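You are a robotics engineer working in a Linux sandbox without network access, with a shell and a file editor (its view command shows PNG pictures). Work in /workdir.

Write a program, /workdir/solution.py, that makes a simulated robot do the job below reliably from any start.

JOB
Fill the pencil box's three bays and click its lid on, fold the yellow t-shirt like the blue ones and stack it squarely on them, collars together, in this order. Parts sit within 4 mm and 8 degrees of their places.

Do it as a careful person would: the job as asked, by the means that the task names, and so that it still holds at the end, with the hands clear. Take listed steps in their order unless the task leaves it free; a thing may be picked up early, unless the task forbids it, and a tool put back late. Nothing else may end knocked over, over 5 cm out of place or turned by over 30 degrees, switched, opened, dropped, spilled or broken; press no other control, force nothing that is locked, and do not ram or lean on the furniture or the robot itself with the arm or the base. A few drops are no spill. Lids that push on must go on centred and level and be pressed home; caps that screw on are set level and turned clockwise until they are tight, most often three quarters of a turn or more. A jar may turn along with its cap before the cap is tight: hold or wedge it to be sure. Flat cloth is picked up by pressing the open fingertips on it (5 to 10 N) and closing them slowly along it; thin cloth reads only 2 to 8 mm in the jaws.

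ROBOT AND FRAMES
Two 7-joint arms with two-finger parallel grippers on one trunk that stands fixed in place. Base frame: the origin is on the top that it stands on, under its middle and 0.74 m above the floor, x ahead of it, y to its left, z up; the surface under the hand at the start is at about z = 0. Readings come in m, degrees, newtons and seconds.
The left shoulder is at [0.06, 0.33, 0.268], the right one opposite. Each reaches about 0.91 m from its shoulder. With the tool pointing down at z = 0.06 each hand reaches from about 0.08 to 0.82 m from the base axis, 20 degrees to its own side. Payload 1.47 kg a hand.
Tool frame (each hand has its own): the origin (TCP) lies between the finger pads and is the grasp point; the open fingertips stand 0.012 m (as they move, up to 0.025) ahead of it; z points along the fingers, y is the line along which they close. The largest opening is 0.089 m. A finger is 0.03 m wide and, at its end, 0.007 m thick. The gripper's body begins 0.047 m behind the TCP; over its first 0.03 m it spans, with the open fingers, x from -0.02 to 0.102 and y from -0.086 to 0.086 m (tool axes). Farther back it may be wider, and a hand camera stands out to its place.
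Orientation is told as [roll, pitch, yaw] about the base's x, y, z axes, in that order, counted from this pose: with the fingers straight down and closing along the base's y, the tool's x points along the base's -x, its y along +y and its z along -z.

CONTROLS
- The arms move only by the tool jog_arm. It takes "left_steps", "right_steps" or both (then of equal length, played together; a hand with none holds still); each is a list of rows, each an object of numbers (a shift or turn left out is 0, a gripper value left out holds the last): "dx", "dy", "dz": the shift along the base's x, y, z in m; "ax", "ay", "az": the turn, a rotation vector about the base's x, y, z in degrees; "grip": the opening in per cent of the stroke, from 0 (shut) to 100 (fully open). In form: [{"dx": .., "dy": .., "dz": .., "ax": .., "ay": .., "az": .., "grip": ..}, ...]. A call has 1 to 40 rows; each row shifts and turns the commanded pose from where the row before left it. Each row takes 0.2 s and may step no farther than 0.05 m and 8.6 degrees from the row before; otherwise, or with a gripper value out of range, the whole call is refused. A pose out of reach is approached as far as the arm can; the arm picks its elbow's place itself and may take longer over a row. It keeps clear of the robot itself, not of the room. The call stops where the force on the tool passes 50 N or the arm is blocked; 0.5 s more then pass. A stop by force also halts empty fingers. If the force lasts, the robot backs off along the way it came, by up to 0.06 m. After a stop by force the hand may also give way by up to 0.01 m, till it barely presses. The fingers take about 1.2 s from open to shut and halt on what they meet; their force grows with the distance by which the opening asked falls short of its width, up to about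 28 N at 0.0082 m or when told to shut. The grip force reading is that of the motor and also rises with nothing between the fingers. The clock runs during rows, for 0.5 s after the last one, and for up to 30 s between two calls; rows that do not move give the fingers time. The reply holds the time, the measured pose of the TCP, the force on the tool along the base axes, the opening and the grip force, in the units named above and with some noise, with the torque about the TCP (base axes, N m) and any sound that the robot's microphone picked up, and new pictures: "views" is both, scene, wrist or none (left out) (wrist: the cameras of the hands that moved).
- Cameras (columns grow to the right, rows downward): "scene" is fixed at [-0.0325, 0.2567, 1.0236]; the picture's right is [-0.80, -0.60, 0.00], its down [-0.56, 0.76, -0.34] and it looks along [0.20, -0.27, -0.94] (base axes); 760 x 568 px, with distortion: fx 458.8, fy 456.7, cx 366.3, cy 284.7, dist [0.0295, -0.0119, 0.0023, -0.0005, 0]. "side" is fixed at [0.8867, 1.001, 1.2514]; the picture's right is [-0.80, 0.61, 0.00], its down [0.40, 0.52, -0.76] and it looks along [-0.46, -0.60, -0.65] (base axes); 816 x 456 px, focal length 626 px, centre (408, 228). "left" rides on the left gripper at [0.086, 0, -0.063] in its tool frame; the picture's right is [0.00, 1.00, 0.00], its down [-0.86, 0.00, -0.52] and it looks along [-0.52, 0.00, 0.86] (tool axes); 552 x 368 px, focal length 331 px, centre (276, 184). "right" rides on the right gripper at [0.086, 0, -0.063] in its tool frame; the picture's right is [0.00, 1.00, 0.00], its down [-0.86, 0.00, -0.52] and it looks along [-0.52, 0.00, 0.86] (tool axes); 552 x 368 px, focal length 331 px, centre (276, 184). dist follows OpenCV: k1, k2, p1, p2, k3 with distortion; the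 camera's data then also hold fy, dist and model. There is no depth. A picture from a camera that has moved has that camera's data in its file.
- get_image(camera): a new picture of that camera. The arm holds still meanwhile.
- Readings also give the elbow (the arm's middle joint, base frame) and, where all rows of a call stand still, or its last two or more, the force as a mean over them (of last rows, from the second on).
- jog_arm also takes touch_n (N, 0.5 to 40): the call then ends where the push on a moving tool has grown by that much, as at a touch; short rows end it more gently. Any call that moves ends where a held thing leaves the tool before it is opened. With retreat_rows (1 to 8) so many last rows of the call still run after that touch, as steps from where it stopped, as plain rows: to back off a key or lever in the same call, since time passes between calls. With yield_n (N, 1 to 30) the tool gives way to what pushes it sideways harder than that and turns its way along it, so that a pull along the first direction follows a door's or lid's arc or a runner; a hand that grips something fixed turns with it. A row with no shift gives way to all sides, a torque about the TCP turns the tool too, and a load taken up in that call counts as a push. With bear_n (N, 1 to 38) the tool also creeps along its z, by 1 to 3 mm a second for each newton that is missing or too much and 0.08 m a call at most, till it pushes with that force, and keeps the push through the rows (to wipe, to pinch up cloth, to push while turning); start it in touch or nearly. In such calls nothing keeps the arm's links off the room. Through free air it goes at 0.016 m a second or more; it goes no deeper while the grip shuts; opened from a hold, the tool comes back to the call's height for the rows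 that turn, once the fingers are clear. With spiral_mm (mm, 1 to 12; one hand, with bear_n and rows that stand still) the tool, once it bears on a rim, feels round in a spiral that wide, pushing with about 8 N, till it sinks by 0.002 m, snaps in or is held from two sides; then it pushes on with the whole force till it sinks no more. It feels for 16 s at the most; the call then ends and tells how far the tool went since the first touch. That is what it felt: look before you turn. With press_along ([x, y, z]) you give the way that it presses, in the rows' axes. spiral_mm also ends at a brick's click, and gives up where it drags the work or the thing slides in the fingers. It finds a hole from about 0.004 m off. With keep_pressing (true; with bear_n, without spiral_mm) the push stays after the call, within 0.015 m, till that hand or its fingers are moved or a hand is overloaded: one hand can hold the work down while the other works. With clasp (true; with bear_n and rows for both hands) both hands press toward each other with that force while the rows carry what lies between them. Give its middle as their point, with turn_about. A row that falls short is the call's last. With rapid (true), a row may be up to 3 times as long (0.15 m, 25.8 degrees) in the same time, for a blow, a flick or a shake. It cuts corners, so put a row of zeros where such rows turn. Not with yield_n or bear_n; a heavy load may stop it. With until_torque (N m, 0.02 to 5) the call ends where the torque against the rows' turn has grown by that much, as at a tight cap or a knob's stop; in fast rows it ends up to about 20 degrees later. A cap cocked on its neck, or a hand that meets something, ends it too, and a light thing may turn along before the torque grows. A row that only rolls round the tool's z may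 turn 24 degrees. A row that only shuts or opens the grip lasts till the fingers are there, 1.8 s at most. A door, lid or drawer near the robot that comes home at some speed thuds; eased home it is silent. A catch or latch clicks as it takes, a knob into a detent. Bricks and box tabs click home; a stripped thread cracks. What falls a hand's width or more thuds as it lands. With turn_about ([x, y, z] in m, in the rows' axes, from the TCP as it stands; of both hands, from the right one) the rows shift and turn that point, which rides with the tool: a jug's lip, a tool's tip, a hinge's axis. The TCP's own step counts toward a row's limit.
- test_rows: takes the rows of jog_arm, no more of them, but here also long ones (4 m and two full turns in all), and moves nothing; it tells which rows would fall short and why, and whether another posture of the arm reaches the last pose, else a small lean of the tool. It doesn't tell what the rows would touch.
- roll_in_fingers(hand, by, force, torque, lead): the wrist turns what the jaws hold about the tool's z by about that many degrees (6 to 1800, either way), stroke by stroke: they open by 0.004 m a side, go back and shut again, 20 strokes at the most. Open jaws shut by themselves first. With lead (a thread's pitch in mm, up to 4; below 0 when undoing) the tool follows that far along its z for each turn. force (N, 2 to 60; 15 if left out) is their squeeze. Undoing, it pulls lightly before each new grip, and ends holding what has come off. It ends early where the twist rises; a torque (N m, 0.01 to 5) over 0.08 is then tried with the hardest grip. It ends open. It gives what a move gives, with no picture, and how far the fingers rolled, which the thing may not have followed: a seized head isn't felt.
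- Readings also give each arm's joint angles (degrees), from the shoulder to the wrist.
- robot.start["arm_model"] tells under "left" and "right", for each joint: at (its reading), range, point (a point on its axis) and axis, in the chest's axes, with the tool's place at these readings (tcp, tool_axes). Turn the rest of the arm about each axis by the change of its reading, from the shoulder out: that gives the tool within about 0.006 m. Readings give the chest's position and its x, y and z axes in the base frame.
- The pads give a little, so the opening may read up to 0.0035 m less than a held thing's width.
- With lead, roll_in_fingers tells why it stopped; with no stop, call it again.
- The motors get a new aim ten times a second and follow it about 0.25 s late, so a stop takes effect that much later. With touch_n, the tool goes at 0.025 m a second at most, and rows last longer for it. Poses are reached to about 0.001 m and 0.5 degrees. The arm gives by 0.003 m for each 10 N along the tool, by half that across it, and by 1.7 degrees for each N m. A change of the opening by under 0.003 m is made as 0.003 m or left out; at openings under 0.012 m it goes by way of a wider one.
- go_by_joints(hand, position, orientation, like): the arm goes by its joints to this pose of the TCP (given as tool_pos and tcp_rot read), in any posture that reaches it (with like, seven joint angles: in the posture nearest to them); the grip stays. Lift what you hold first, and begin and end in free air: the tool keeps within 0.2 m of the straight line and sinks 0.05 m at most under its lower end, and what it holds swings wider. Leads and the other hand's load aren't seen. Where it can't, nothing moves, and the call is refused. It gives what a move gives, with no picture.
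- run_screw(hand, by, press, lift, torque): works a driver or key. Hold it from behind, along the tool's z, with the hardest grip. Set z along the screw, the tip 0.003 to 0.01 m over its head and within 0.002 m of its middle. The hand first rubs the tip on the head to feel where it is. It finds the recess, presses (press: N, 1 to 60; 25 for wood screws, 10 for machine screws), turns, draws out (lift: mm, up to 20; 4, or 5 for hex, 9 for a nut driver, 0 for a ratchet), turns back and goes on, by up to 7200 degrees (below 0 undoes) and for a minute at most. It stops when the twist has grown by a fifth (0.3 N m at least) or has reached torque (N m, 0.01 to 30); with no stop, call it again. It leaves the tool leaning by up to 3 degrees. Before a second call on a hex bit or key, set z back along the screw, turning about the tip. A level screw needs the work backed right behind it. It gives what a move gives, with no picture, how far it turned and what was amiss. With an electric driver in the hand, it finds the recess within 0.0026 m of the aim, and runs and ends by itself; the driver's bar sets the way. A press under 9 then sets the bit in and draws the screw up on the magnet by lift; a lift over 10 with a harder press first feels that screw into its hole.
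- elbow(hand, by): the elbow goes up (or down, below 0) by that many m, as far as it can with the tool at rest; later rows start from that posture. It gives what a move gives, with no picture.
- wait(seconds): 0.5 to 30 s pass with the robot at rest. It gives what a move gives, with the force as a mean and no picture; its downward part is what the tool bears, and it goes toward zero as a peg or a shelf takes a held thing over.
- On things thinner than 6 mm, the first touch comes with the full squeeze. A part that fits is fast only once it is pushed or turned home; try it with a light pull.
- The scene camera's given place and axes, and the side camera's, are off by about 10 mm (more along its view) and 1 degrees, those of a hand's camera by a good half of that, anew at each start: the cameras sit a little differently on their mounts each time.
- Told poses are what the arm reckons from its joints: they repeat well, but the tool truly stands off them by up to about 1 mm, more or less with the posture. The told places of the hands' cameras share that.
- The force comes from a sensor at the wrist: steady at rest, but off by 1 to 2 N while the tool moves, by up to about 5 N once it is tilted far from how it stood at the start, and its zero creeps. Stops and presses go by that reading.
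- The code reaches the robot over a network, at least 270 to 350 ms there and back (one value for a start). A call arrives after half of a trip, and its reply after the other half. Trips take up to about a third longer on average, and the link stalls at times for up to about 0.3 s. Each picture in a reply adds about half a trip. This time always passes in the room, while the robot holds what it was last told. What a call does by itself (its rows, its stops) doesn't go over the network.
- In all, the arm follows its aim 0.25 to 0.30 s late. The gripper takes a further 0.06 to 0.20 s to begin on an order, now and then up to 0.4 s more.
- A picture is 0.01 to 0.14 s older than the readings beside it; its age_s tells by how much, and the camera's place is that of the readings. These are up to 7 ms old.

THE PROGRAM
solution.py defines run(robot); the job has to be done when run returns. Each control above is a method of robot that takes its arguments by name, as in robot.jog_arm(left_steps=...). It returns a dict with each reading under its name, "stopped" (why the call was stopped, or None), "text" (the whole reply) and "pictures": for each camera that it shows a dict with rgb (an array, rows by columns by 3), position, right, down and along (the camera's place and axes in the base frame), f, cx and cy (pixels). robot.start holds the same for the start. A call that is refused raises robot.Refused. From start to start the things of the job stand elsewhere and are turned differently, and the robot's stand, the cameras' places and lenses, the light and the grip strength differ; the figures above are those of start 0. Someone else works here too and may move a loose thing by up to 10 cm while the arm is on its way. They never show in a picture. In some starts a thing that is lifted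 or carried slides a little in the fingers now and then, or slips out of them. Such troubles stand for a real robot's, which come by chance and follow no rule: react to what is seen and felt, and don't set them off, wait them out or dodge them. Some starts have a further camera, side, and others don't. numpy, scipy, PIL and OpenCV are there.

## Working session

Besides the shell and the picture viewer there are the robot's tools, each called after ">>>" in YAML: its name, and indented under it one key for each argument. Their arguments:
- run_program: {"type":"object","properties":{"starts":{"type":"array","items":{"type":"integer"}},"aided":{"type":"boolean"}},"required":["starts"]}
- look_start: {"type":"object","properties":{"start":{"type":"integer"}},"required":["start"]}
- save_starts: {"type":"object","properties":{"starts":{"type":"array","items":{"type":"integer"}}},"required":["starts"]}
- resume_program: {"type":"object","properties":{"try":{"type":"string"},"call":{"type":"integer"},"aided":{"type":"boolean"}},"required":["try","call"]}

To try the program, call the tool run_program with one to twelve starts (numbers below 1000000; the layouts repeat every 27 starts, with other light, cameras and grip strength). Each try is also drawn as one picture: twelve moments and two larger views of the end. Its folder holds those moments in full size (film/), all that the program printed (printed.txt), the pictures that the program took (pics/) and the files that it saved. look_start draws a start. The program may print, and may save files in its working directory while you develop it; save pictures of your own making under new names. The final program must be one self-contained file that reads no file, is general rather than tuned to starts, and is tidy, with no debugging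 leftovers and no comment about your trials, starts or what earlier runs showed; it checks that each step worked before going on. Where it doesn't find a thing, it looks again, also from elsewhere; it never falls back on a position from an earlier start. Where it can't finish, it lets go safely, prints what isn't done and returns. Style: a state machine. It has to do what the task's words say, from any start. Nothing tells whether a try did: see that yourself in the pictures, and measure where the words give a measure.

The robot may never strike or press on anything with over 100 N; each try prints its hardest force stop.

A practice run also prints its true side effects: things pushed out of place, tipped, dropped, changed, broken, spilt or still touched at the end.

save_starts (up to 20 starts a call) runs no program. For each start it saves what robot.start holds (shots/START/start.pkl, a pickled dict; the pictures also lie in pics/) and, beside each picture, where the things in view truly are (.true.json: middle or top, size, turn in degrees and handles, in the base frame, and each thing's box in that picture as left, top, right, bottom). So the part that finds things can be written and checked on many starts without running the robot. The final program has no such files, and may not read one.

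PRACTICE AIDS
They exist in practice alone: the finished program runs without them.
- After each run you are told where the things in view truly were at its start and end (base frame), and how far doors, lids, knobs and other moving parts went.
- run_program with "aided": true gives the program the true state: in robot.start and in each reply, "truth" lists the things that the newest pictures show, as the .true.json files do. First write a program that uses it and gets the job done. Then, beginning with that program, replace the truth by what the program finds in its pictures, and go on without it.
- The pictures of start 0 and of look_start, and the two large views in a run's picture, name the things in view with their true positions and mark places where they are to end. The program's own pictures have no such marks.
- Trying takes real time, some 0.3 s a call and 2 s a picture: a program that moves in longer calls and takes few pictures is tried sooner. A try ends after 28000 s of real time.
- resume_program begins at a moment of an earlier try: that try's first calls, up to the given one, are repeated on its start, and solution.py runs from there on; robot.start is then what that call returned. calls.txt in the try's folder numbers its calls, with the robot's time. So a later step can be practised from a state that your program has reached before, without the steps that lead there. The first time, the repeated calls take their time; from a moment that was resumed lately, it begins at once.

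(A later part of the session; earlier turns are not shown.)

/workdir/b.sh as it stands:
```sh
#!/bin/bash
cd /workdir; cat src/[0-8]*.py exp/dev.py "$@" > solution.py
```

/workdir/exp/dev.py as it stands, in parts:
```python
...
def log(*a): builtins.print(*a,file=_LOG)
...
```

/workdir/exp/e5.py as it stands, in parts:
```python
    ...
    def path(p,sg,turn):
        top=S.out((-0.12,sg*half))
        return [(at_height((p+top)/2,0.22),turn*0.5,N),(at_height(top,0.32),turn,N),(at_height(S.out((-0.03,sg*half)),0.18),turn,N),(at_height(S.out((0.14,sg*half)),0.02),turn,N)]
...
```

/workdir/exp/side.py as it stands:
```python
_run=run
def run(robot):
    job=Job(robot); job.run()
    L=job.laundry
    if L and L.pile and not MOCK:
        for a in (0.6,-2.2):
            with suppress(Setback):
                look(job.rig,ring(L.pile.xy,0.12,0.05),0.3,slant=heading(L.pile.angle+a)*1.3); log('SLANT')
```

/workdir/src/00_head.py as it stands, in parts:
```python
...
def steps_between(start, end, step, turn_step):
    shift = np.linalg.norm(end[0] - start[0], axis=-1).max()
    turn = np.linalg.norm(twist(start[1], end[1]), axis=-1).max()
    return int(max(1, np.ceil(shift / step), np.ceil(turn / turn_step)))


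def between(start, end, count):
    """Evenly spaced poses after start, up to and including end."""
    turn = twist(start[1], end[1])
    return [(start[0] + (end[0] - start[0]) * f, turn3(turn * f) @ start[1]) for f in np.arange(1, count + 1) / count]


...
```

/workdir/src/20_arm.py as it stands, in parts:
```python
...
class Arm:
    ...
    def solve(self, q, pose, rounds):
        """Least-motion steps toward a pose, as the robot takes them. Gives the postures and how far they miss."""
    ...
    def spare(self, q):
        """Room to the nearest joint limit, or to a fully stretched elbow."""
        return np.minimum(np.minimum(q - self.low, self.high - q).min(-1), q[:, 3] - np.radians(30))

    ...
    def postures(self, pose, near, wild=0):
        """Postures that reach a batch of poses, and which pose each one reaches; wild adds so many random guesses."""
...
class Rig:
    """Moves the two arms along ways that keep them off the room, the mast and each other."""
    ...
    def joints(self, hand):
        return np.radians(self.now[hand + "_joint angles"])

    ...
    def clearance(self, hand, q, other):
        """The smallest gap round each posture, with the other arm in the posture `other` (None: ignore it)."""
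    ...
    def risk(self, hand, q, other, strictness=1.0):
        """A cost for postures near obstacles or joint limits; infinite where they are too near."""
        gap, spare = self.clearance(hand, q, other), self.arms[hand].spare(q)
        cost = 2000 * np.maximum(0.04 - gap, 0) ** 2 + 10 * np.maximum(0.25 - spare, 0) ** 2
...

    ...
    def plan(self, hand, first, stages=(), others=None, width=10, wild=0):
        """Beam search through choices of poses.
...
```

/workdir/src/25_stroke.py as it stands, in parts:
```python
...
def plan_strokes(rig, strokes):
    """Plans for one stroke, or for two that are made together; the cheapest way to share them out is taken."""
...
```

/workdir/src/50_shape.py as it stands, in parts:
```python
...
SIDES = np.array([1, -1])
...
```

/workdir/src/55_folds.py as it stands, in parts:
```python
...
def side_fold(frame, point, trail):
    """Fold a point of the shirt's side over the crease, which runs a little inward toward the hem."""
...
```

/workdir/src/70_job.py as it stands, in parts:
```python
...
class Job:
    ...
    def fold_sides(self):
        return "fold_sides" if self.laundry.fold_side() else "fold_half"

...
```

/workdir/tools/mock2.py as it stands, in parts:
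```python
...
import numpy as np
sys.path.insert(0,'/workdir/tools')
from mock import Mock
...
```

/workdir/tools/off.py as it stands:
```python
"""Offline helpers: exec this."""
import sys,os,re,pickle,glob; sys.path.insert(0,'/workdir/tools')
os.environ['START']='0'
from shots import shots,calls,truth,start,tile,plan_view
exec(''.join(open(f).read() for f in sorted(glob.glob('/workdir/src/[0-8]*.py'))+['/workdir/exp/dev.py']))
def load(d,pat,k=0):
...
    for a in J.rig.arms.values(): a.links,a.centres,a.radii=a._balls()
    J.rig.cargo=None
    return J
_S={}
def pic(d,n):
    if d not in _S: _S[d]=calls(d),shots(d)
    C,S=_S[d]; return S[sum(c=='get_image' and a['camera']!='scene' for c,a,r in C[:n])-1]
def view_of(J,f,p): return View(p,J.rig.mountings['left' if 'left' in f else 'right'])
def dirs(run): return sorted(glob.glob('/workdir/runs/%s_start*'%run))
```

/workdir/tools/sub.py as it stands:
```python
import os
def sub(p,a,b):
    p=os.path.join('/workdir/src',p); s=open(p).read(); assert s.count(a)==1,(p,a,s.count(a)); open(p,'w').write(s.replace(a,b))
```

```bash
cd /workdir && cat src/20_arm.py
```

```text
# ---------------------------------------------------------------- arms

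# The robot's own mast, as capsules (from, to, radius).
MAST = [((0, 0, 0.0), (0, 0, 0.02), 0.056), ((-0.085, 0, 0.09), (0.05, 0, 0.085), 0.036),
        ((0, 0, 0.085), (-0.156, 0, 0.70), 0.02), ((-0.156, 0, 0.70), (-0.156, 0, 0.85), 0.022),
        ((-0.125, 0, 0.79), (-0.125, 0, 0.81), 0.06)]
# The gripper, as balls in its tool frame (x, y, z, radius); the first two are the fingertips.
GRIPPER = [(0, 0.02, 0.0, 0.02), (0, -0.02, 0.0, 0.02), (0, 0.04, -0.045, 0.028), (0, -0.04, -0.045, 0.028),
           (0, 0.055, -0.07, 0.028), (0, -0.055, -0.07, 0.028), (0, 0, -0.09, 0.05), (0, 0, -0.14, 0.05),
           (0.088, 0, -0.07, 0.024), (0.06, 0, -0.1, 0.018), (-0.05, 0, -0.11, 0.032)]
WIDE_OPEN = 0.0888
TIP = 0.024  # how far nearly shut fingertips stand ahead of the TCP
TUCKED = np.radians([-32, 0, 100, 0, 125])  # the five middle joints of an arm that is drawn in


class Arm:
    """Kinematics of one arm; every method takes a batch of postures (radians)."""

    def __init__(self, model, chest):
        self.rest = np.radians(model["at"])
        self.low, self.high = np.radians(model["range"]).T
        self.points = np.array(model["point"]) + chest
        self.axes = np.array([unit(a) for a in model["axis"]])
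        self.skews = np.cross(np.eye(3)[None], self.axes[:, None])
        self.tcp = np.array(model["tcp"]) + chest
        self.tool = Rotation.from_matrix(np.array(model["tool_axes"]).T).as_matrix()
        self.shoulder = self.points[0]
        self.links, self.centres, self.radii = self._balls()

    def _balls(self):
        shoulder, _, upper, elbow, wrist, _, flange = self.points
        a = self.axes
        knuckle = wrist + a[4] * ((elbow - wrist) @ a[4])
        head = flange + a[6] * ((wrist - flange) @ a[6])
        balls = [(0, shoulder - UP * z, 0.058) for z in (0.07, 0.14, 0.21)] + [(0, shoulder - UP * 0.25, 0.07)]
        balls += [(1, shoulder + a[1] * s, 0.056) for s in (-0.03, 0.03, 0.065, -0.065)]
        balls += [(1, shoulder + (upper - shoulder) * f, r) for f, r in ((0.25, 0.085), (0.5, 0.06), (0.75, 0.058))]
        plate = a[3] * np.sign(shoulder[1])  # the side of the elbow that carries the forearm
        balls += [(2, elbow + plate * s, 0.052) for s in (-0.04, 0.018, 0.076)]
        balls += [(3, (elbow + knuckle) / 2 + plate * 0.068, 0.045)]
        balls += [(3, knuckle + (wrist - knuckle) * f, r)
                  for f, r in ((0.12, 0.075), (0.3, 0.055), (0.48, 0.048), (0.66, 0.048), (0.83, 0.05))]
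        balls += [(4, wrist + a[5] * s, 0.048) for s in (-0.04, 0.04)]
        balls += [(5, head, 0.05), (5, (head + flange) / 2, 0.048)]
        balls += [(6, self.tcp + self.tool @ b[:3], b[3]) for b in GRIPPER[::-1]]
        return tuple(np.array(column) for column in zip(*balls))

    def frames(self, q):
        change = (q - self.rest)[..., None, None]
        turns = np.eye(3) + np.sin(change) * self.skews + (1 - np.cos(change)) * (self.skews @ self.skews)
        shifts = self.points - np.einsum("njab,jb->nja", turns, self.points)
        for j in range(1, 7):
            shifts[:, j] = shifts[:, j - 1] + np.einsum("nab,nb->na", turns[:, j - 1], shifts[:, j])
            turns[:, j] = turns[:, j - 1] @ turns[:, j]
        return turns, shifts

    def pose(self, q):
        turns, shifts = self.frames(q)
        return turns[:, 6] @ self.tcp + shifts[:, 6], turns[:, 6] @ self.tool

    def balls(self, q):
        turns, shifts = self.frames(q)
        return np.einsum("nmab,mb->nma", turns[:, self.links], self.centres) + shifts[:, self.links]

    def solve(self, q, pose, rounds):
        """Least-motion steps toward a pose, as the robot takes them. Gives the postures and how far they miss."""
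        for remaining in range(rounds, -1, -1):
            turns, shifts = self.frames(q)
            tcp = turns[:, 6] @ self.tcp + shifts[:, 6]
            error = np.hstack([pose[0] - tcp, twist(turns[:, 6] @ self.tool, pose[1]) * 0.3])
            miss = np.linalg.norm(error, axis=1)
            if not remaining or miss.max() < 2e-4:
                break
            spin = np.einsum("njab,jb->nja", turns, self.axes)
            lever = tcp[:, None] - np.einsum("njab,jb->nja", turns, self.points) - shifts
            jac = np.concatenate([np.cross(spin, lever), spin * 0.3], 2)
            gram = jac.transpose(0, 2, 1) @ jac + 5e-5 * np.eye(6)
            step = (jac @ np.linalg.solve(gram, error[..., None]))[..., 0]
            step /= np.maximum(1, np.abs(step).max(1, keepdims=True) / 0.5)
            q = np.clip(q + step, self.low, self.high)
        return q, miss

    def spare(self, q):
        """Room to the nearest joint limit, or to a fully stretched elbow."""
        return np.minimum(np.minimum(q - self.low, self.high - q).min(-1), q[:, 3] - np.radians(30))

    def slouch(self, q):
        """How far the elbow hangs under the height at which the robot likes to keep it: higher with a raised wrist."""
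        turns, shifts = self.frames(q)
        elbow, wrist = ((turns[:, j - 1] @ self.points[j] + shifts[:, j - 1] - self.shoulder)[:, 2] for j in (3, 4))
        return np.maximum(np.interp(wrist, [0.24, 0.3], [0.22, 0.262]) - elbow, 0)

    def nearer_twin(self, q, near):
        """These postures, or the same ones with the shoulder turned the other way round if they begin nearer."""
        twin = q * [1, -1, 1, 1, 1, 1, 1] - np.pi * np.sign(q[0]) * [1, 0, 1, 0, 0, 0, 0]
        roomy = self.spare(twin).min() >= min(self.spare(q).min(), 0.2)
        return twin if roomy and np.linalg.norm(twin[0] - near) < np.linalg.norm(q[0] - near) else q

    def postures(self, pose, near, wild=0):
        """Postures that reach a batch of poses, and which pose each one reaches; wild adds so many random guesses."""
        position, axes = pose
        sense = self.axes[0, 2]
        wrist = position - axes[:, :, 2] * 0.25 - self.shoulder
        aim = sense * np.arctan2(wrist[:, 1], wrist[:, 0])
        side = np.arctan2(axes[:, 1, 0] + axes[:, 0, 1], axes[:, 0, 0] - axes[:, 1, 1])
        stretch = np.linalg.norm(wrist, axis=1)
        guesses = np.tile(near, (12, len(position), 1))
        for guess, swing in zip(guesses, np.radians([0, 20, -20, 50, -50, 90, -90, 130, -130, 165, -165])):
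            guess[:] = [0, 0, swing, 0, 0, 1.2, 0]
            guess[:, 0], guess[:, 6] = wrap(aim - swing), wrap(aim - sense * side)
            guess[:, 1], guess[:, 3] = (3 * stretch - 1.4) * np.cos(swing), 3.1 - 2.6 * stretch
        guesses = np.concatenate([guesses, np.random.default_rng(0).uniform(self.low, self.high, (wild, len(position), 7))])
        which = np.tile(np.arange(len(position)), len(guesses))
        q = np.clip(guesses.reshape(-1, 7), self.low + 0.1, self.high - 0.1)
        q, miss = self.solve(q, (position[which], axes[which]), 25 if wild else 12)
        return q[miss < 0.001], which[miss < 0.001]


class Plan:
    """Poses for one hand, the postures to begin them in, and the postures that the arm passes through."""

    def __init__(self, hand, poses, postures, cost):
        self.hand, self.poses, self.postures, self.cost = hand, poses, postures, cost


class Rig:
    """Moves the two arms along ways that keep them off the room, the mast and each other."""
    GAP = 0.012
    LIMIT_GAP = 0.06
    CEILING = 0.92

    def __init__(self, robot):
        self.robot = robot
        self.now = dict(robot.start)
        chest = np.array(robot.start["chest position"])
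        self.arms = {h: Arm(robot.start["arm_model"][h], chest) for h in HANDS}
        self.walls = []  # (inward normal, offset)
        self.heaps = {}  # capsules round things on the table that the arms pass over on their way
        self.cargo = None
        self.unreached = {hand: [] for hand in HANDS}  # postures that an arm did not come to; later plans shun them
        self.mountings = {}
        self.heard = ""
        self.random = np.random.default_rng(0)

    # readings

    def call(self, control, **arguments):
        try:
            reply = getattr(self.robot, control)(**arguments)
        except self.robot.Refused as refusal:
            raise Refusal("%s was refused: %s" % (control, refusal)) from None
        if "out of reach" in reply.get("text", ""):
            reply["stopped"] = reply["stopped"] or "a pose was out of reach"
        self.now.update(reply)
        self.heard += str(reply.get("heard") or "")
        return reply

    def joints(self, hand):
        return np.radians(self.now[hand + "_joint angles"])

    def pose(self, hand):
        turn = Rotation.from_euler("xyz", self.now[hand + "_tcp_rot"], degrees=True).as_matrix()
        return np.array(self.now[hand + "_tool_pos"]), turn @ np.diag([-1.0, 1.0, -1.0])

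    def width(self, hand):
        return self.now[hand + "_gripper_width"]

    def force(self, hand):
        return np.array(self.now[hand + "_wrist_force"])

    def picture(self, camera):
        return View(self.call("get_image", camera=camera)["pictures"][camera], self.mountings.get(camera, np.zeros(6)))

    # planning

    @contextmanager
    def narrow_fingers(self, cargo):
        """Plan for nearly shut fingers, which may go close to a post, with a thing that stands out by cargo along the tool's x."""
        self.cargo = cargo
        try:
            yield
        finally:
            self.cargo = None

    def posts(self):
        """The mast and the arms' columns, as capsules."""
        return MAST + [(arm.shoulder * [1, 1, 0], arm.shoulder, 0.06) for arm in self.arms.values()]

    def clearance(self, hand, q, other):
        """The smallest gap round each posture, with the other arm in the posture `other` (None: ignore it)."""
        arm = self.arms[hand]
        moving = arm.links > 0
        balls, radii = arm.balls(q)[:, moving], arm.radii[moving]
        neighbour = self.arms[other_hand(hand)].shoulder
        posts = MAST + [(neighbour * [1, 1, 0], neighbour, 0.06), (neighbour, neighbour + UP * 0.04, 0.1)]
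        gap = np.min([segment_distance(balls, a, b) - radius for a, b, radius in posts], 0)
        outer, heights = arm.links[moving] > 3, balls[..., 2]
        own = segment_distance(balls[:, outer], arm.shoulder * [1, 1, 0], arm.shoulder) - 0.07
        gap[:, outer] = np.minimum(gap[:, outer], own)
        gap[:, -2:] += 0.0 if self.cargo is None else 0.02
        gap[:, :-2] = np.min([gap, heights + 0.015, self.CEILING - heights], 0)[:, :-2]
        for normal, offset in self.walls:
            gap = np.minimum(gap, balls[..., :2] @ normal - offset)
        gap = (gap - radii).min(1)
        if self.cargo is not None:
            to_shoulder = np.linalg.norm(balls[:, :4, None] - balls[:, None, outer], axis=-1) - radii[0] - radii[outer]
            gap = np.min([gap, to_shoulder.min((1, 2)) + self.GAP / 2, self.gap_at_fingertips(*arm.pose(q))], 0)
        return gap if other is None else np.minimum(gap, self.gap_between_arms(hand, q, other))

    def gap_at_fingertips(self, tcp, axes):
        """The gap from the posts to the fingertips' corners, and to the ends of their cargo once that is off the table."""
        tips, ridge = tcp + axes[..., 2] * TIP, axes[..., 0]
        corners = tips + np.multiply.outer([0.014, -0.014], ridge)
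        ends = tips + np.multiply.outer([self.cargo, -self.cargo], ridge * (tips[:, 2:] > 0.03))
        return np.min([segment_distance(points, a, b) - radius + allowance for a, b, radius in self.posts()
                       for points, allowance in ((corners, -0.002), (ends, self.GAP))], (0, 1))

    def gap_between_arms(self, hand, q, other):
        arm, neighbour = self.arms[hand], self.arms[other_hand(hand)]
        ours, theirs = arm.balls(q), neighbour.balls(other[None])[0]
        apart = (ours ** 2).sum(-1)[..., None] + (theirs ** 2).sum(-1) - 2 * ours @ theirs.T
        return (np.sqrt(np.maximum(apart, 0)) - neighbour.radii - arm.radii[:, None]).min((1, 2))

    def risk(self, hand, q, other, strictness=1.0):
        """A cost for postures near obstacles or joint limits; infinite where they are too near."""
        gap, spare = self.clearance(hand, q, other), self.arms[hand].spare(q)
        cost = 2000 * np.maximum(0.04 - gap, 0) ** 2 + 10 * np.maximum(0.25 - spare, 0) ** 2
        return np.where(np.minimum(gap / self.GAP, spare / self.LIMIT_GAP) < strictness, np.inf, cost)

    def misgiving(self, hand, q):
        return sum(4 * (np.abs(q - posture).max(1) < 0.5) for posture in self.unreached[hand])

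    def rehearse(self, hand, q, start, end, others, strictness=1.0):
        """Follow a batch of straight moves. Gives the last postures and the highest risk on the way."""
        arm = self.arms[hand]
        count = steps_between(start, end, 0.04, 0.3)
        q, worst = q.copy(), np.zeros(len(q))
        for k, pose in enumerate(between(start, end, count), 1):
            live = np.isfinite(worst)
            if not live.any():
                break
            after, miss = arm.solve(q[live], (pose[0][live], pose[1][live]), 3)
            other = None if others[0] is None else others[0] + (others[1] - others[0]) * k / count
            risk = self.risk(hand, after, other, strictness)
            risk[(miss > 0.0015) | (np.abs(after - q[live]).max(1) > 0.7)] = np.inf
            worst[live], q[live] = np.maximum(worst[live], risk), after
        return q, worst

    def plan(self, hand, first, stages=(), others=None, width=10, wild=0):
        """Beam search through choices of poses.

        first is (positions, axes, costs, tags); each stage maps a pose and its tag to further choices of that form.
        others holds the other arm's posture for each pose. Gives None if no chain of choices can be followed."""
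        others = others or [None] * (len(stages) + 1)
        q, which = self.arms[hand].postures(first[:2], self.joints(hand), wild)
        if not len(q):
            return None
        cost = (first[2][which] + self.risk(hand, q, others[0]) + 0.15 * np.abs(q[:, 4])
                + 0.04 * np.linalg.norm(q - self.joints(hand), axis=1) + 25 * self.arms[hand].slouch(q)
                + self.misgiving(hand, q))
        beam = [(cost[k], [(first[0][which[k]], first[1][which[k]])], [q[k]], first[3][which[k]])
                for k in varied_best(cost, q, 3 * width)]
        for index, stage in enumerate(stages):
            if not beam:
                break
            choices = [stage(poses[-1], tag) for _, poses, _, tag in beam]
            parent = np.repeat(np.arange(len(beam)), [len(c[0]) for c in choices])
            positions, axes, cost, tags = (np.concatenate(column) for column in zip(*choices))
            start = tuple(np.array([entry[1][-1][k] for entry in beam])[parent] for k in (0, 1))
            q, risk = self.rehearse(hand, np.array([entry[2][-1] for entry in beam])[parent], start,
                                    (positions, axes), others[index:index + 2])
            cost = cost + risk + np.array([entry[0] for entry in beam])[parent]
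            beam = [(cost[k], beam[parent[k]][1] + [(positions[k], axes[k])], beam[parent[k]][2] + [q[k]], tags[k])
                    for k in varied_best(cost, q, width if len(cost) > len(beam) else len(beam))]
        if not beam:
            return None
        cost, poses, postures, _ = beam[0]
        return Plan(hand, poses, list(self.arms[hand].nearer_twin(np.array(postures), self.joints(hand))), cost)

    def headroom(self, hand, q, floor):
        """How far the moving parts stay over the floor height and off the heaps on the table."""
        arm = self.arms[hand]
        balls, radii = arm.balls(q)[:, arm.links > 1], arm.radii[arm.links > 1]
        gap = balls[..., 2] - floor
        for a, b, radius in self.heaps.values():
            gap = np.minimum(gap, segment_distance(balls, a, b) - radius)
        return (gap - radii).min(1)

    def gaps(self, hand, q, floor):
        other = self.joints(other_hand(hand))
        return np.array([self.clearance(hand, q, other).min(), self.headroom(hand, q, floor).min()])

    def open_way(self, hand, a, b, floor, gap):
        return (self.gaps(hand, np.linspace(a, b, int(np.abs(b - a).max() / 0.04) + 2), floor) > gap).all()

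    def joint_route(self, hand, goal, floor):
        """Postures to pass through on the way to the goal: straight if possible, else by two random trees."""
        arm, start = self.arms[hand], self.joints(hand)
        if self.gaps(hand, goal[None], floor)[0] < self.GAP / 2:
            raise Refusal("the other arm is in the way of the %s one" % hand)
        gap = np.minimum([0.03, 0.01], self.gaps(hand, np.array([start, goal]), floor)) - 0.004
        if self.open_way(hand, start, goal, floor, gap):
            return [goal]
        trees = [([start], [-1]), ([goal], [-1])]
        slouch = 1.2 * arm.slouch(np.array([start, goal])).max()
        for attempt in range(4000):
            gap[0] = min(gap[0], 0.03 - attempt / 200000)
            aim = start + (goal - start) * self.random.random(7) + self.random.normal(0, 0.3 + attempt / 2000, 7)
            if attempt % 6 < 2:
                aim[1:6] = self.random.normal(TUCKED, 0.06)
            elif attempt % 6 < 4:
                aim = self.random.normal(self.random.choice(trees[attempt % 2][0][-20:]), 0.2)
            aim = np.clip(aim, arm.low + 0.1, arm.high - 0.1)
            for side in (attempt % 2, 1 - attempt % 2):
                nodes, parents = trees[side]
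                nearest = int(np.argmin(np.linalg.norm((np.array(nodes) - aim)[:, :6], axis=1)))
                if side == attempt % 2:
                    aim = nodes[nearest] + (aim - nodes[nearest]) / max(1, np.linalg.norm(aim - nodes[nearest]) / 0.8)
                if arm.slouch(aim[None])[0] > slouch or not self.open_way(hand, nodes[nearest], aim, floor, gap):
                    break
                nodes.append(aim)
                parents.append(nearest)
            else:
                return self.shorten(hand, branch(*trees[0])[::-1] + branch(*trees[1])[1:], floor, gap)
        raise Refusal("no free way for the %s arm" % hand)

    def shorten(self, hand, route, floor, gap):
        kept = [0]
        while kept[-1] < len(route) - 1:
            kept.append(next(k for k in range(len(route) - 1, kept[-1], -1)
                             if k == kept[-1] + 1 or self.open_way(hand, route[kept[-1]], route[k], floor, gap)))
        return [route[k] for k in kept[1:]]

    # moving

    def glide(self, hand, goal, floor):
        """Follow the tool's track of a straight joint move in rows, if that is clear and ends near the goal posture."""
        arm, start = self.arms[hand], self.joints(hand)
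        line = np.linspace(start, goal, int(np.abs(goal - start).max() / 0.1) + 2)
        poses, postures = list(zip(*arm.pose(line[1:]))), [start]
        for pose in poses:
            q, miss = arm.solve(postures[-1][None], pose, 4)
            if miss[0] > 0.002 or abs(q[0, 5]) < 0.15:
                return False
            postures.append(q[0])
        needed = np.minimum([0.03, 0.01], self.gaps(hand, line, floor)) - 0.005
        if np.abs(postures[-1] - goal).max() > 0.2 or (self.gaps(hand, np.array(postures), floor) < needed).any():
            return False
        unhindered(self.follow(hand, poses))
        return True

    def swing(self, hand, goal, floor):
        """Go straight in joint space to the goal, or as far toward it as the robot accepts. Gives the posture aimed at."""
        arm, start = self.arms[hand], self.joints(hand)
        track, axes = arm.pose(np.linspace(start, goal, 12))
        if (segment_distance(track, track[0], track[-1]).max() < 0.17
                and track[:, 2].min() > min(track[0, 2], track[-1, 2]) - 0.04):
            angles = Rotation.from_matrix(axes[-1] @ np.diag([-1.0, 1.0, -1.0])).as_euler("xyz", degrees=True)
            try:
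                unhindered(self.call("go_by_joints", hand=hand, position=track[-1].tolist(),
                                     orientation=angles.tolist(), like=np.degrees(goal).tolist()))
                return goal
            except Refusal:
                if np.abs(goal - start).max() < 0.5 and self.glide(hand, goal, floor):
                    return goal
                if np.abs(goal - start).max() < 0.2:
                    raise
        return self.swing(hand, (start + goal) / 2, floor)

    def can_follow(self, plan):
        """Whether the arm stands at the beginning of a plan in a posture that leads through it."""
        q = self.joints(plan.hand)[None]
        as_planned = np.abs(q - plan.postures[0]).max() < 0.22
        miss = np.linalg.norm(self.arms[plan.hand].pose(plan.postures[0][None])[0] - self.pose(plan.hand)[0])
        if not as_planned and miss > 0.015:
            return False
        poses = [(position[None], axes[None]) for position, axes in plan.poses]
        for start, end in zip(poses, poses[1:]):
            q, risk = self.rehearse(plan.hand, q, start, end, [None, None], 0.15 if as_planned else 1.0)
            if not np.isfinite(risk[0]):
                return False
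        return True

    def travel(self, plan, floor=0.06):
        """Bring the hand through free air to the beginning of a plan."""
        hand, route = plan.hand, []
        self.unreached[hand].append(plan.postures[0])
        for _ in range(14):
            route = route or self.joint_route(hand, plan.postures[0], floor)
            aim = route[0]
            if not (self.arms[hand].slouch(aim[None])[0] > 0 and self.glide(hand, aim, floor)):
                aim = self.swing(hand, aim, floor)
            if aim is route[0]:
                route.pop(0)
            if not route and self.can_follow(plan):
                self.unreached[hand].pop()
                return
            if np.abs(self.joints(hand) - aim).max() > 0.22:
                route = []
        raise Setback("the %s arm did not come into its posture" % hand)

    def stand_clear(self, hand, postures, sight=None):
        """If need be, take an arm away from these postures of the other arm, and out of a cone of sight.

        sight is (eye, target, radius at the target)."""
        arm = self.arms[hand]

        def room(q):
            gaps = [self.gap_between_arms(hand, q, posture) for posture in postures]
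            if sight is not None:
                eye, target, radius = sight
                balls = arm.balls(q)[:, arm.links > 1]
                spread = radius * np.clip((eye[2] - balls[..., 2]) / eye[2], 0, 1)
                gaps.append((segment_distance(balls, eye, target) - spread).min(1))
            return np.array(gaps)

        if room(self.joints(hand)[None]).min() > 0.05:
            return
        bearing, distance, height = (g.ravel() for g in np.meshgrid(np.radians(np.arange(0, 360, 20)),
                                                                    [0.22, 0.33, 0.45], [0.2, 0.35]))
        now = self.pose(hand)
        sides = bearing + angle_of(now[1][:, 0]) - angle_of(now[0] - arm.shoulder)
        spots = at_height(arm.shoulder[:2] + (heading(bearing) * distance).T, height)
        q, _ = arm.postures((spots, tool_axes(sides, np.zeros((len(sides), 2)))), self.joints(hand))
        cost = (self.risk(hand, q, self.joints(other_hand(hand))) + 100 * np.maximum(0.08 - room(q), 0).sum(0)
                + 100 * np.maximum(-self.headroom(hand, q, 0.1), 0) + np.linalg.norm(q - self.joints(hand), axis=1)
                + 30 * arm.slouch(q) + self.misgiving(hand, q))
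        goals = q[np.argsort(cost)[:80]][np.sort(cost)[:80] < cost.min() + 3]
        gap = np.minimum([0.03, 0.01], self.gaps(hand, self.joints(hand)[None], 0.06)) - 0.004
        crowding = [np.maximum(gap - self.gaps(hand, np.linspace(self.joints(hand), goal, 40), 0.06), 0).sum() for goal in goals]
        self.travel(Plan(hand, [], [goals[np.argmin(crowding)]], 0))

    def take_up(self, plans):
        """Bring one or both hands to the beginning of their plans; the hand that has to go nearer to the mast goes first."""
        if len(plans) == 1:
            self.stand_clear(other_hand(plans[0].hand), plans[0].postures)
            return self.travel(plans[0])
        first, second = sorted(plans, key=lambda plan: np.linalg.norm(plan.poses[0][0]))
        for last_try in (False, True):
            try:
                way = np.linspace(self.joints(first.hand), first.postures[0], 6)
                self.stand_clear(second.hand, way[2:] if last_try else way[-1:])
                self.travel(first)
                return self.travel(second)
            except Refusal:
                if last_try:
                    raise
                first, second = second, first

    def rows(self, ways, step=0.045, starts=None):
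        """Rows that take one or both hands through their poses in step with each other."""
        rows = {hand: [] for hand in ways}
        last = dict(starts or {hand: self.pose(hand) for hand in ways})
        for ends in zip(*ways.values()):
            count = max(steps_between(last[hand], end, step, np.radians(8.4)) for hand, end in zip(ways, ends))
            for hand, end in zip(ways, ends):
                row = np.r_[end[0] - last[hand][0], np.degrees(twist(last[hand][1], end[1]))] / count
                rows[hand] += [dict(zip(("dx", "dy", "dz", "ax", "ay", "az"), row.tolist())) for _ in range(count)]
                last[hand] = end
        return rows

    def jog(self, rows, most=40, **options):
        count = len(next(iter(rows.values())))
        for part in np.array_split(np.arange(count), np.ceil(count / most)):
            reply = self.call("jog_arm", **{h + "_steps": r[part[0]:part[-1] + 1] for h, r in rows.items()}, **options)
            if reply["stopped"]:
                break
        return reply

    def follow(self, hand, poses, step=0.045, opening=None, **options):
        rows = self.rows({hand: poses}, step)
        if opening is not None:
            rows[hand][0].update(grip_row(opening))
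        return self.jog(rows, **options)

    def shift(self, hand, offset, step=0.045, **options):
        position, axes = self.pose(hand)
        return self.follow(hand, [(position + offset, axes)], step, **options)

    def settle_on(self, hand, pose):
        """Go to a pose and take out what is left of the error."""
        for _ in range(3):
            unhindered(self.follow(hand, [pose]))
            position, axes = self.pose(hand)
            miss = np.linalg.norm(position - pose[0]) + 0.06 * np.linalg.norm(twist(axes, pose[1]))
            if miss < 0.0004:
                break
        if miss > 0.003:
            raise Setback("the %s hand does not reach its place" % hand)

    def grip(self, hand, opening):
        if abs(self.width(hand) - opening) > 0.003:
            self.jog({hand: [grip_row(opening)]})

    def lift_off(self):
        """Let go of what lies on the table, and raise the hands that are near it; at a slant, if the arm is hemmed in."""
        for hand in HANDS:
            position, axes = self.pose(hand)
            missing = 0.085 - tip_height((position, axes))
            if missing > 0.005:
                ways = np.vstack([UP, ring(0.0, 0.6, 1.0)]) * missing
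                q, miss = self.arms[hand].solve(np.tile(self.joints(hand), (len(ways), 1)), (position + ways, axes), 6)
                room = np.minimum(self.clearance(hand, q, self.joints(other_hand(hand))) - miss, 0.02)
                self.grip(hand, max(self.width(hand), 0.025))
                self.shift(hand, ways[np.argmax(room)], 0.02)


def other_hand(hand):
    return HANDS[1 - HANDS.index(hand)]


def grip_row(opening):
    return {"grip": float(np.clip(opening / WIDE_OPEN * 100, 0, 100))}


def unhindered(reply):
    if reply["stopped"]:
        raise Setback(reply["stopped"])
    return reply


def varied_best(cost, q, count):
    """Indices of the cheapest postures, leaving out near copies of cheaper ones."""
    kept = []
    for k in np.argsort(cost):
        if len(kept) == count or not np.isfinite(cost[k]):
            break
        if not kept or np.abs(q[kept] - q[k]).max(1).min() > 0.2 + 0.02 * len(kept):
            kept.append(k)
    return kept


def branch(nodes, parents):
    """The postures from the newest node of a tree back to its root."""
    route, index = [], len(nodes) - 1
    while index >= 0:
        route.append(nodes[index])
        index = parents[index]
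    return route
```

```bash
cd /workdir && cat > exp/dbg.py <<'EOF'
_cf3=Rig.can_follow
_seen=set()
def _cf4(self,plan):
    r=_cf3(self,plan)
    if not r and id(plan) not in _seen and np.abs(self.joints(plan.hand)-plan.postures[0]).max()<0.22:
        _seen.add(id(plan)); arm=self.arms[plan.hand]; q=self.joints(plan.hand)[None]
        poses=[(p[None],a[None]) for p,a in plan.poses]
        for i,(s,e) in enumerate(zip(poses,poses[1:])):
            for pose in between(s,e,steps_between(s,e,0.04,0.3)):
                a,miss=arm.solve(q,pose,3)
                bad=miss[0]>0.0015 or np.abs(a-q).max()>0.7 or not np.isfinite(self.risk(plan.hand,a,None,0.15)[0])
                if bad: log('WHY',i,'miss %.4f step %.2f gap %.3f spare %.2f'%(miss[0],np.abs(a-q).max(),self.clearance(plan.hand,a,None)[0],arm.spare(a)[0]),np.degrees(a[0]).round())
                q=a
            log('WHY',i,np.degrees(q[0]).round(),np.degrees(plan.postures[i+1]).round())
        raise KeyError
    return r
Rig.can_follow=_cf4
EOF
./b.sh exp/side.py exp/dbg.py; for s in 0 4; do python3 tools/mock2.py $s 2>&1 | grep WHY | cut -c1-170 | head -24 > /tmp/w$s.txt & done; wait; cat /tmp/w0.txt; echo; cat /tmp/w4.txt; diff <(sed -n '/def can_follow/,/def travel/p' src_bak32/20_arm.py) <(sed -n '/def can_follow/,/def travel/p' src/20_arm.py)
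```

```text
WHY 0 [ 49. -17. 136. 141.  25.  29. -62.] [ 49. -17. 136. 141.  25.  29. -62.]
WHY 1 [ 51. -15. 133. 141.  22.  30. -60.] [ 51. -15. 133. 141.  22.  30. -60.]
WHY 2 miss 0.0002 step 0.78 gap 0.096 spare 0.56 [ 85.   6.  99. 149. -44.  27.  -3.]
WHY 2 [ 85.   6.  99. 149. -44.  27.  -3.] [ 83.   5. 101. 149. -42.  26.  -5.]
WHY 3 [ 71.  19. 141. 157. -73.  57.  44.] [ 73.  19. 139. 157. -73.  57.  44.]
WHY 4 [ 84.  16. 155. 155. -54.  67.  53.] [ 86.  16. 153. 155. -54.  67.  54.]
WHY 5 [ 92.   0. 162. 149. -43.  63.  63.] [ 94.   0. 159. 149. -43.  63.  63.]
WHY 6 [ 94.  -1. 164. 146. -39.  65.  63.] [ 96.  -1. 161. 146. -39.  65.  63.]
WHY 7 [ 97.   7. 166. 141. -35.  78.  59.] [ 99.   7. 164. 141. -36.  78.  59.]

WHY 0 [164.  26.  -8. 124. 117.  11.  54.] [164.  26.  -8. 124. 117.  11.  54.]
WHY 1 [163.  24.  -6. 125. 113.  10.  58.] [163.  24.  -6. 125. 113.  10.  58.]
WHY 2 [152.  12.  -9. 132.  88.  25.  74.] [153.  12.  -9. 132.  88.  25.  74.]
WHY 3 [146.   8. -15. 131.  73.  34.  81.] [147.   8. -16. 131.  73.  34.  81.]
WHY 4 miss 0.0006 step 0.84 gap 0.043 spare 0.13 [168.  16. -33. 128. 164.   8. -14.]
WHY 4 [168.  16. -33. 128. 164.   8. -14.] [168.  16. -33. 128. 164.   9. -13.]
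WHY 5 [157.  25. -29. 128. 155.  20.  -7.] [157.  26. -29. 128. 155.  20.  -6.]
WHY 6 [160.  29. -34. 124. 161.  16. -13.] [161.  29. -35. 124. 161.  17. -13.]
WHY 7 [165.  16. -39. 128. 160.   8. -18.] [166.  16. -39. 128. 160.   8. -17.]
4,7c4,6
<         off = np.abs(q - plan.postures[0]).max()
<         if off < 0.22:
<             return True
<         if np.linalg.norm(self.arms[plan.hand].pose(plan.postures[0][None])[0] - self.pose(plan.hand)[0]) > 0.015:
---
>         as_planned = np.abs(q - plan.postures[0]).max() < 0.22
>         miss = np.linalg.norm(self.arms[plan.hand].pose(plan.postures[0][None])[0] - self.pose(plan.hand)[0])
>         if not as_planned and miss > 0.015:
9,10c8,10
<         for start, end in zip(plan.poses, plan.poses[1:]):
<             q, risk = self.rehearse(plan.hand, q, *[(p[None], a[None]) for p, a in (start, end)], [None, None])
---
>         poses = [(position[None], axes[None]) for position, axes in plan.poses]
>         for start, end in zip(poses, poses[1:]):
>             q, risk = self.rehearse(plan.hand, q, start, end, [None, None], 0.15 if as_planned else 1.0)
```

```bash
cd /workdir && python3 - <<'EOF'
import sys; sys.path.insert(0,'/workdir/tools')
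from sub import sub
sub('20_arm.py','risk[(miss > 0.0015) | (np.abs(after - q[live]).max(1) > 0.7)] = np.inf','risk[np.maximum(miss / 0.0015, np.abs(after - q[live]).max(1) / 0.7) * strictness > 1] = np.inf')
EOF
./b.sh exp/side.py; (python3 tools/mock2.py 0 1 2 3 4 5 6 7 8 9 10 11 12 > /tmp/m_a.txt 2>&1 & python3 tools/mock2.py 13 14 15 16 17 18 19 20 21 22 23 24 25 > /tmp/m_b.txt 2>&1; wait); cat /tmp/m_a.txt /tmp/m_b.txt | grep -E "=====|SETBACK|ERROR|Done|Not done|NOFOLLOW|Error" | uniq -c | cut -c6-120 | paste -sd' ' | sed 's/=====/\n/g'
```

```text
 1 
 0  1 Done.  1 
 1  1 Done.  1 
 2 12 NOFOLLOW right 0.00  1 SETBACK fold_sides the right arm did not come into its posture  1 Done.  1 
 3  1 Done.  1 
 4  1 Done.  1 
 5  1 Done.  1 
 6 12 NOFOLLOW right 0.00  1 SETBACK fold_sides the right arm did not come into its posture  1 Done.  1 
 7  1 Done.  1 
 8  1 Done.  1 
 9  1 Done.  1 
 10 11 NOFOLLOW right 0.00  1 SETBACK fold_sides the right arm did not come into its posture  1 Done.  1 
 11 12 NOFOLLOW right 0.00  1 SETBACK fold_sides the right arm did not come into its posture  1 Done.  1 
 12  1 Done.  1 
 13  1 Done.  1 
 14  1 Done.  1 
 15  1 Done.  1 
 16  1 Done.  1 
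 17  1 Done.  1 
 18 14 NOFOLLOW right 0.00  1 SETBACK fold_sides the right arm did not come into its posture  1 Done.  1 
 19  1 Done.  1 
 20  1 Done.  1 
 21  1 Done.  1 
 22  1 Done.  1 
 23  1 Done.  1 
 24 12 NOFOLLOW right 0.00  1 SETBACK fold_sides the right arm did not come into its posture  1 Done.  1 
 25  1 Done.
```

```bash
cd /workdir; ./b.sh exp/side.py exp/dbg.py; for s in 2 18; do python3 tools/mock2.py $s 2>&1 | grep WHY | cut -c1-170 | head -24 > /tmp/w$s.txt & done; wait; cat /tmp/w2.txt; echo; cat /tmp/w18.txt
```

```text
WHY 0 [144.  26.  10. 123. 117.   7.  47.] [144.  26.  10. 123. 117.   7.  47.]
WHY 1 [142.  24.  12. 124. 113.   6.  51.] [142.  24.  12. 124. 113.   6.  51.]
WHY 2 [145.  13.   4. 129. 125.   5.  36.] [145.  13.   4. 129. 125.   5.  36.]
WHY 3 [166.   9. -28. 127. 168.   2. -15.] [167.   9. -28. 127. 168.   2. -15.]
WHY 4 [114.  22.  25. 115. 130. -17.  11.] [115.  22.  24. 115. 133. -17.   8.]
WHY 5 miss 0.0009 step 0.84 gap 0.033 spare 0.36 [154.  23. -23. 121. 146.   2.   2.]
WHY 5 [165.  30. -38. 126. 159.  18.  -8.] [170.  32. -42. 126. 157.  19.  -3.]
WHY 6 miss 0.0014 step 0.74 gap 0.017 spare 0.86 [126.  29.   4. 114. 117.  -8.  20.]
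WHY 6 [126.  29.   4. 114. 117.  -8.  20.] [135.  29.  -6. 118. 105.  -4.  36.]
WHY 7 miss 0.0000 step 0.40 gap -0.002 spare 1.08 [106.  26.  26. 116. 113. -17.  19.]
WHY 7 miss 0.0001 step 0.25 gap -0.013 spare 0.96 [ 93.  25.  41. 114. 120. -23.   9.]
WHY 7 [ 93.  25.  41. 114. 120. -23.   9.] [152.  15. -25. 134.  54.   0.  87.]

WHY 0 [162.  27.  -2. 122. 121.   8.  51.] [162.  27.  -2. 122. 120.   8.  51.]
WHY 1 [161.  25.  -1. 123. 117.   7.  55.] [161.  25.  -1. 123. 117.   7.  55.]
WHY 2 [148.  12.   0. 132.  90.  22.  75.] [148.  12.  -1. 132.  90.  22.  75.]
WHY 3 [138.   9.  -8. 131.  76.  40.  78.] [139.   9.  -8. 131.  76.  40.  78.]
WHY 4 [139.  14. -11. 128.  62.  31.  85.] [139.  14. -12. 128.  62.  31.  85.]
WHY 5 miss 0.0163 step 0.82 gap 0.048 spare 0.47 [148.  25. -10. 121. 117.  -2.  31.]
WHY 5 [148.  25. -10. 121. 117.  -2.  31.] [151.  26. -13. 121. 117.  -2.  32.]
WHY 6 [141.  26.  -7. 121. 110.  -1.  35.] [144.  26. -10. 121. 109.  -0.  37.]
WHY 7 [144.  11. -11. 137.  53.  -1.  89.] [146.  11. -13. 137.  55.  -1.  88.]
```

```bash
cd /workdir && grep -n "blocked" runs/0[2-3]*/log.txt | grep -v SETBACK | cut -c1-220; grep -n -B8 -A6 "blocked" runs/032_start1087/log.txt | cut -c1-200 | head -40; cat tools/jq.py
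```

```text
runs/028_start33/log.txt:271:  #233 jog_arm real 2.9 (584) t=407.0 stopped in row 1 (right hand): the arm was blocked (upper arm on something outside); the c ('r', [-0.0671, -0.2554, 0.4767], [-0.4, -1.6, -1.4], 0.0887)
runs/028_start5/log.txt:135:  #116 jog_arm real 1.4 (303) t=202.6 stopped in row 2 (right hand): the arm was blocked (arm near the robot's body); the comman ('r', [0.2539, -0.2342, 0.2911], [-0.2, 2.1, 0.5], 0.0887)
runs/031_start17/log.txt:702:  #575 jog_arm real 1.6 (1355) t=972.0 stopped in row 3 (left hand): the arm was blocked (arm near the robot's body); the command ('l', [0.3932, 0.525, 0.108], [-0.1, -0.8, -0.1], 0.0876)
runs/032_start1087/log.txt:317:  #263 jog_arm real 76.0 (2188) t=499.6 stopped in row 11 (right hand): the arm was blocked (upper arm on something outside); the  ('l', [-0.488, 0.3209, 0.0482], [-0.9, -0.5, -0.6], 0.0036
runs/032_start1101/log.txt:73:  #60 jog_arm real 3.1 (150) t=106.0 stopped in row 4 (right hand): the arm was blocked (forearm on something outside); the com ('r', [0.1745, -0.2991, 0.0707], [0.8, -0.4, 0.9], 0.0248)
runs/032_start1101/log.txt:82:  #64 jog_arm real 21.1 (201) t=137.1 stopped in row 3 (right hand): the arm was blocked (forearm on something outside); the com ('r', [0.1713, -0.3011, 0.0839], [0.7, -0.6, 0.8], 0.0248)
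runs/032_start1101/log.txt:91:  #68 jog_arm real 20.7 (249) t=165.8 stopped in row 2 (right hand): the arm was blocked (forearm on something outside); the com ('r', [0.1703, -0.3019, 0.0997], [0.9, -0.6, 0.8], 0.0248)
309-  #255 go_by_joints was refused: it found no way there; nothing moved
310-  #256 go_by_joints was refused: it found no way there; nothing moved
311-  #257 jog_arm real 1.9 (1984) t=481.6  ('r', [-0.1484, 0.2683, 0.1081], [-0.4, 0.1, 0.1], 0.0272)
312-  #258 jog_arm real 2.4 (1986) t=483.2  ('r', [-0.1578, 0.2824, 0.0938], [-0.4, 0.4, 0.3], 0.0272)
313-  #259 go_by_joints real 3.5 (1989) t=485.5  ('l', [-0.4466, 0.3883, 0.0938], [-0.7, -0.2, -0.8], 0.0888)
314-  #260 jog_arm real 3.3 (1993) t=487.6  ('l', [-0.4463, 0.3885, 0.0941], [-0.7, -0.2, -0.7], 0.0267) ('r', [-0.1583, 0.2826, 0.0941], [-0.3, 0.3, 0.3], 0.0272)
315-  #261 jog_arm real 13.7 (2006) t=489.3  ('l', [-0.4465, 0.389, 0.0278], [-0.2, -0.2, 3.0], 0.0267) ('r', [-0.1589, 0.2828, 0.0278], [-0.5, 0.4, 3.8], 0.0272)
316-  #262 jog_arm real 105.6 (2112) t=495.6  ('l', [-0.4483, 0.3881, 0.0276], [-1.1, -1.4, 7.0], 0.0041) ('r', [-0.16, 0.2832, 0.0273], [-0.6, -1.4, 8.2], 0.0048)
317:  #263 jog_arm real 76.0 (2188) t=499.6 stopped in row 11 (right hand): the arm was blocked (upper arm on something outside); the  ('l', [-0.488, 0.3209, 0.0482], [-0.9, -0.5, -0.6], 0.0036) ('r',
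318-  #264 jog_arm real 50.3 (2238) t=502.6  ('l', [-0.4465, 0.3891, 0.0364], [-0.7, -0.6, -0.5], 0.0032) ('r', [-0.1581, 0.2832, 0.036], [-0.3, 0.5, 0.3], 0.0043)
319-  #265 jog_arm real 20.6 (2259) t=504.1  ('l', [-0.4467, 0.389, 0.0364], [-0.8, -0.5, -0.7], 0.0272) ('r', [-0.1592, 0.2823, 0.0363], [-0.3, 0.2, 0.2], 0.0272)
320-  #266 jog_arm real 15.3 (2274) t=505.6  ('l', [-0.4464, 0.3888, 0.0862], [-0.8, -0.6, -0.6], 0.0272) ('r', [-0.1588, 0.2827, 0.0863], [-0.3, 0.5, 0.0], 0.0272)
321:SETBACK fold_sides stopped in row 11 (right hand): the arm was blocked (upper arm on something outside); the commanded pose is now the measured one
322-  #267 jog_arm real 2.6 (2277) t=507.1  ('l', [-0.4468, 0.3892, 0.1096], [-0.6, -0.8, -0.7], 0.0272)
323-  #268 jog_arm real 1.7 (2278) t=508.4  ('r', [-0.1589, 0.2822, 0.1099], [-0.2, 0.5, -0.2], 0.0272)
324-STATE fold_sides 3 call 268 real 2278 t 508.4
325-  #269 go_by_joints real 4.8 (2284) t=511.6  ('r', [-0.2807, -0.1559, 0.3934], [-0.4, 0.1, 0.0], 0.0272)
326-  #270 go_by_joints real 2.2 (2286) t=513.0  ('r', [-0.2498, -0.2177, 0.3499], [-0.4, 0.3, 0.1], 0.0272)
327-  #271 go_by_joints real 4.7 (2291) t=516.0  ('l', [-0.3367, 0.1622, 0.5012], [-0.3, -0.7, -0.3], 0.0272)
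"""jq.py run start first last : joints and clearance for calls"""
exec(open('/workdir/tools/off.py').read())
d='/workdir/runs/%s_start%s'%tuple(sys.argv[1:3]); C=calls(d); a0,a1=map(int,sys.argv[3:5]); n=0
fs=[f for f in sorted(glob.glob(d+'/state_*')) if int(os.path.basename(f)[6:9])<=a0]; rig=load(d,os.path.basename(fs[-1])[6:-4]).rig
for l in open(d+'/log.txt'):
    m=re.match(r'  #(\d+) \w+ real',l); k=re.match(r'  #(\d+)',l)
    if k: num=int(k.group(1))
    elif not n: num=0
    if m: n+=1
    if not a0<=num<=a1: continue
    if not m: print(l.strip()[:160]); continue
    c,a,r=C[n-1]
    for h in HANDS:
        if a.get('hand')==h or h+'_steps' in a:
            q=np.radians(r[h+'_joint angles'])[None]; arm=rig.arms[h]; b=arm.balls(q)[0]; mv=arm.links>0
            w=np.array([(b[mv,:2]@nn-o-arm.radii[mv]) for nn,o in rig.walls])
            print(num,c[:3],h[0],len(a.get(h+'_steps',[])),np.degrees(q[0]).round().astype(int).tolist(),'like',np.round(a.get('like',[])).astype(int).tolist(),r[h+'_tool_pos'],'clr %.3f wall %.3f'%(rig.clearance(h,q,None)[0],w.min()),np.unravel_index(w.argmin(),w.shape),'sl %.2f'%arm.slouch(q)[0],(r.get('stopped') or '')[:70])
```

```bash
cd /workdir && cat tools/off.py; cat > /tmp/s1.py <<'EOF'
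exec(open('/workdir/tools/off.py').read())
import inspect
K=float(sys.argv[1]); W=float(sys.argv[2])
_risk=Rig.risk
def risk(self,hand,q,other,strictness=1.0): return _risk(self,hand,q,other,strictness)+K*np.maximum(W-np.abs(q[:,5]),0)**2
Rig.risk=risk
for d in sorted(glob.glob('/workdir/runs/032_*'))+sorted(glob.glob('/workdir/runs/028_*')):
    fs=sorted(glob.glob(d+'/state_*fold_sides.pkl'))
    if len(fs)<2: continue
    job=load(d,os.path.basename(fs[1])[6:-4]); L=job.laundry; rig=job.rig
    if L.gate: continue
    out=[]
    for side in SIDES[1:]:
        st=[side_fold(L.frame,np.array(p)*(1,side),t) for p,t in (((0.014,0.142),0.006),((0.318,0.235),0.035))]
        try: plans=plan_strokes(rig,st)
        except Refusal: out.append('none'); continue
        for p in plans[1:]:
            Q=np.array(p.postures); out.append('%s c%.1f q5 %s gap %.3f lean %s'%(p.hand[0],p.cost,np.degrees(Q[:,5]).round().astype(int),rig.clearance(p.hand,Q,None).min(),[int(np.degrees(np.arccos(min(1,-a[2,2])))) for _,a in p.poses[2:-1]]))
    print(d[-14:],*out)
EOF
(python3 /tmp/s1.py 0 0.25 > /tmp/o1.txt 2>&1 & python3 /tmp/s1.py 20 0.25 > /tmp/o2.txt 2>&1; wait); grep -v "^PLANS\|^SIDE" /tmp/o1.txt | tail -20; echo; grep -v "^PLANS\|^SIDE" /tmp/o2.txt | tail -20
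```

```text
"""Offline helpers: exec this."""
import sys,os,re,pickle,glob; sys.path.insert(0,'/workdir/tools')
os.environ['START']='0'
from shots import shots,calls,truth,start,tile,plan_view
exec(''.join(open(f).read() for f in sorted(glob.glob('/workdir/src/[0-8]*.py'))+['/workdir/exp/dev.py']))
def load(d,pat,k=0):
    f=sorted(glob.glob(d+'/state_'+pat+'.pkl'))[k]; u=_U(open(f,'rb')); u.robot=None; J=u.load()
    for a in J.rig.arms.values(): a.links,a.centres,a.radii=a._balls()
    J.rig.cargo=None
    return J
_S={}
def pic(d,n):
    if d not in _S: _S[d]=calls(d),shots(d)
    C,S=_S[d]; return S[sum(c=='get_image' and a['camera']!='scene' for c,a,r in C[:n])-1]
def view_of(J,f,p): return View(p,J.rig.mountings['left' if 'left' in f else 'right'])
def dirs(run): return sorted(glob.glob('/workdir/runs/%s_start*'%run))
Traceback (most recent call last):
  File "/tmp/s1.py", line 15, in <module>
    try: plans=plan_strokes(rig,st)
               ~~~~~~~~~~~~^^^^^^^^
  File "<string>", line 2353, in g
  File "<string>", line 956, in plan_strokes
  File "<string>", line 949, in plan
  File "<string>", line 523, in plan
  File "<string>", line 427, in joints
TypeError: 'NoneType' object is not subscriptable

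Traceback (most recent call last):
  File "/tmp/s1.py", line 15, in <module>
    try: plans=plan_strokes(rig,st)
               ~~~~~~~~~~~~^^^^^^^^
  File "<string>", line 2353, in g
  File "<string>", line 956, in plan_strokes
  File "<string>", line 949, in plan
  File "<string>", line 523, in plan
  File "<string>", line 427, in joints
TypeError: 'NoneType' object is not subscriptable
```

```bash
cd /workdir && sed -i "s|    if L.gate: continue|    if L.gate: continue\n    rig.now={}\n    for c in calls(d)[:int(os.path.basename(fs[1])[6:9])-5]: rig.now.update(c[2])|" /tmp/s1.py && (python3 /tmp/s1.py 0 0.25 > /tmp/o1.txt 2>&1 & python3 /tmp/s1.py 20 0.25 > /tmp/o2.txt 2>&1; wait); grep -v "^PLANS\|^SIDE" /tmp/o1.txt | tail -20; echo; grep -v "^PLANS\|^SIDE" /tmp/o2.txt | tail -20
```

```text
/032_start1080 r c8.9 q5 [ 12   1   3  15  25 -35  18  48  57] gap 0.021 lean [24, 24, 24, 47, 18, 0]
/032_start1083 r c9.6 q5 [ 11   1   2  16  15 -38  18  49  57] gap 0.023 lean [24, 29, 35, 46, 17, 0]
/032_start1086 r c8.7 q5 [17 21 20 33 41 42 43 12  9] gap 0.023 lean [36, 41, 41, 33, 33, 33]
/032_start1087 r c11.2 q5 [10 12 11 26 35  8 19 16  8] gap 0.017 lean [36, 41, 41, 47, 47, 47]
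/032_start1098 r c10.4 q5 [ 11   1   3  15  15 -37  18  49  57] gap 0.021 lean [23, 29, 35, 46, 17, 0]
/032_start1102 r c9.6 q5 [ 11   1   3  14  25 -35  17  48  56] gap 0.018 lean [23, 23, 23, 47, 18, 0]
/032_start1103 r c9.0 q5 [17 21 20 33 41 41 43 12  9] gap 0.020 lean [36, 41, 41, 32, 32, 32]

/032_start1080 r c8.7 q5 [20 15 16 31 37 47 44 51 59] gap 0.019 lean [24, 29, 33, 18, 18, 0]
/032_start1083 r c11.7 q5 [10 13 12 27 36  8 20 16  8] gap 0.017 lean [36, 41, 41, 46, 46, 46]
/032_start1086 r c8.9 q5 [17 21 20 33 41 42 43 12  9] gap 0.023 lean [36, 41, 41, 33, 33, 33]
/032_start1087 r c12.0 q5 [10 12 11 26 35  8 19 16  8] gap 0.017 lean [36, 41, 41, 47, 47, 47]
/032_start1098 r c12.0 q5 [ 9 12 11 26 35  8 19 16  8] gap 0.014 lean [35, 41, 41, 46, 46, 46]
/032_start1102 r c9.7 q5 [19 14 15 30 37 47 43 50 58] gap 0.014 lean [23, 29, 33, 18, 18, 0]
/032_start1103 r c9.2 q5 [17 21 20 33 41 41 43 12  9] gap 0.020 lean [36, 41, 41, 32, 32, 32]
```

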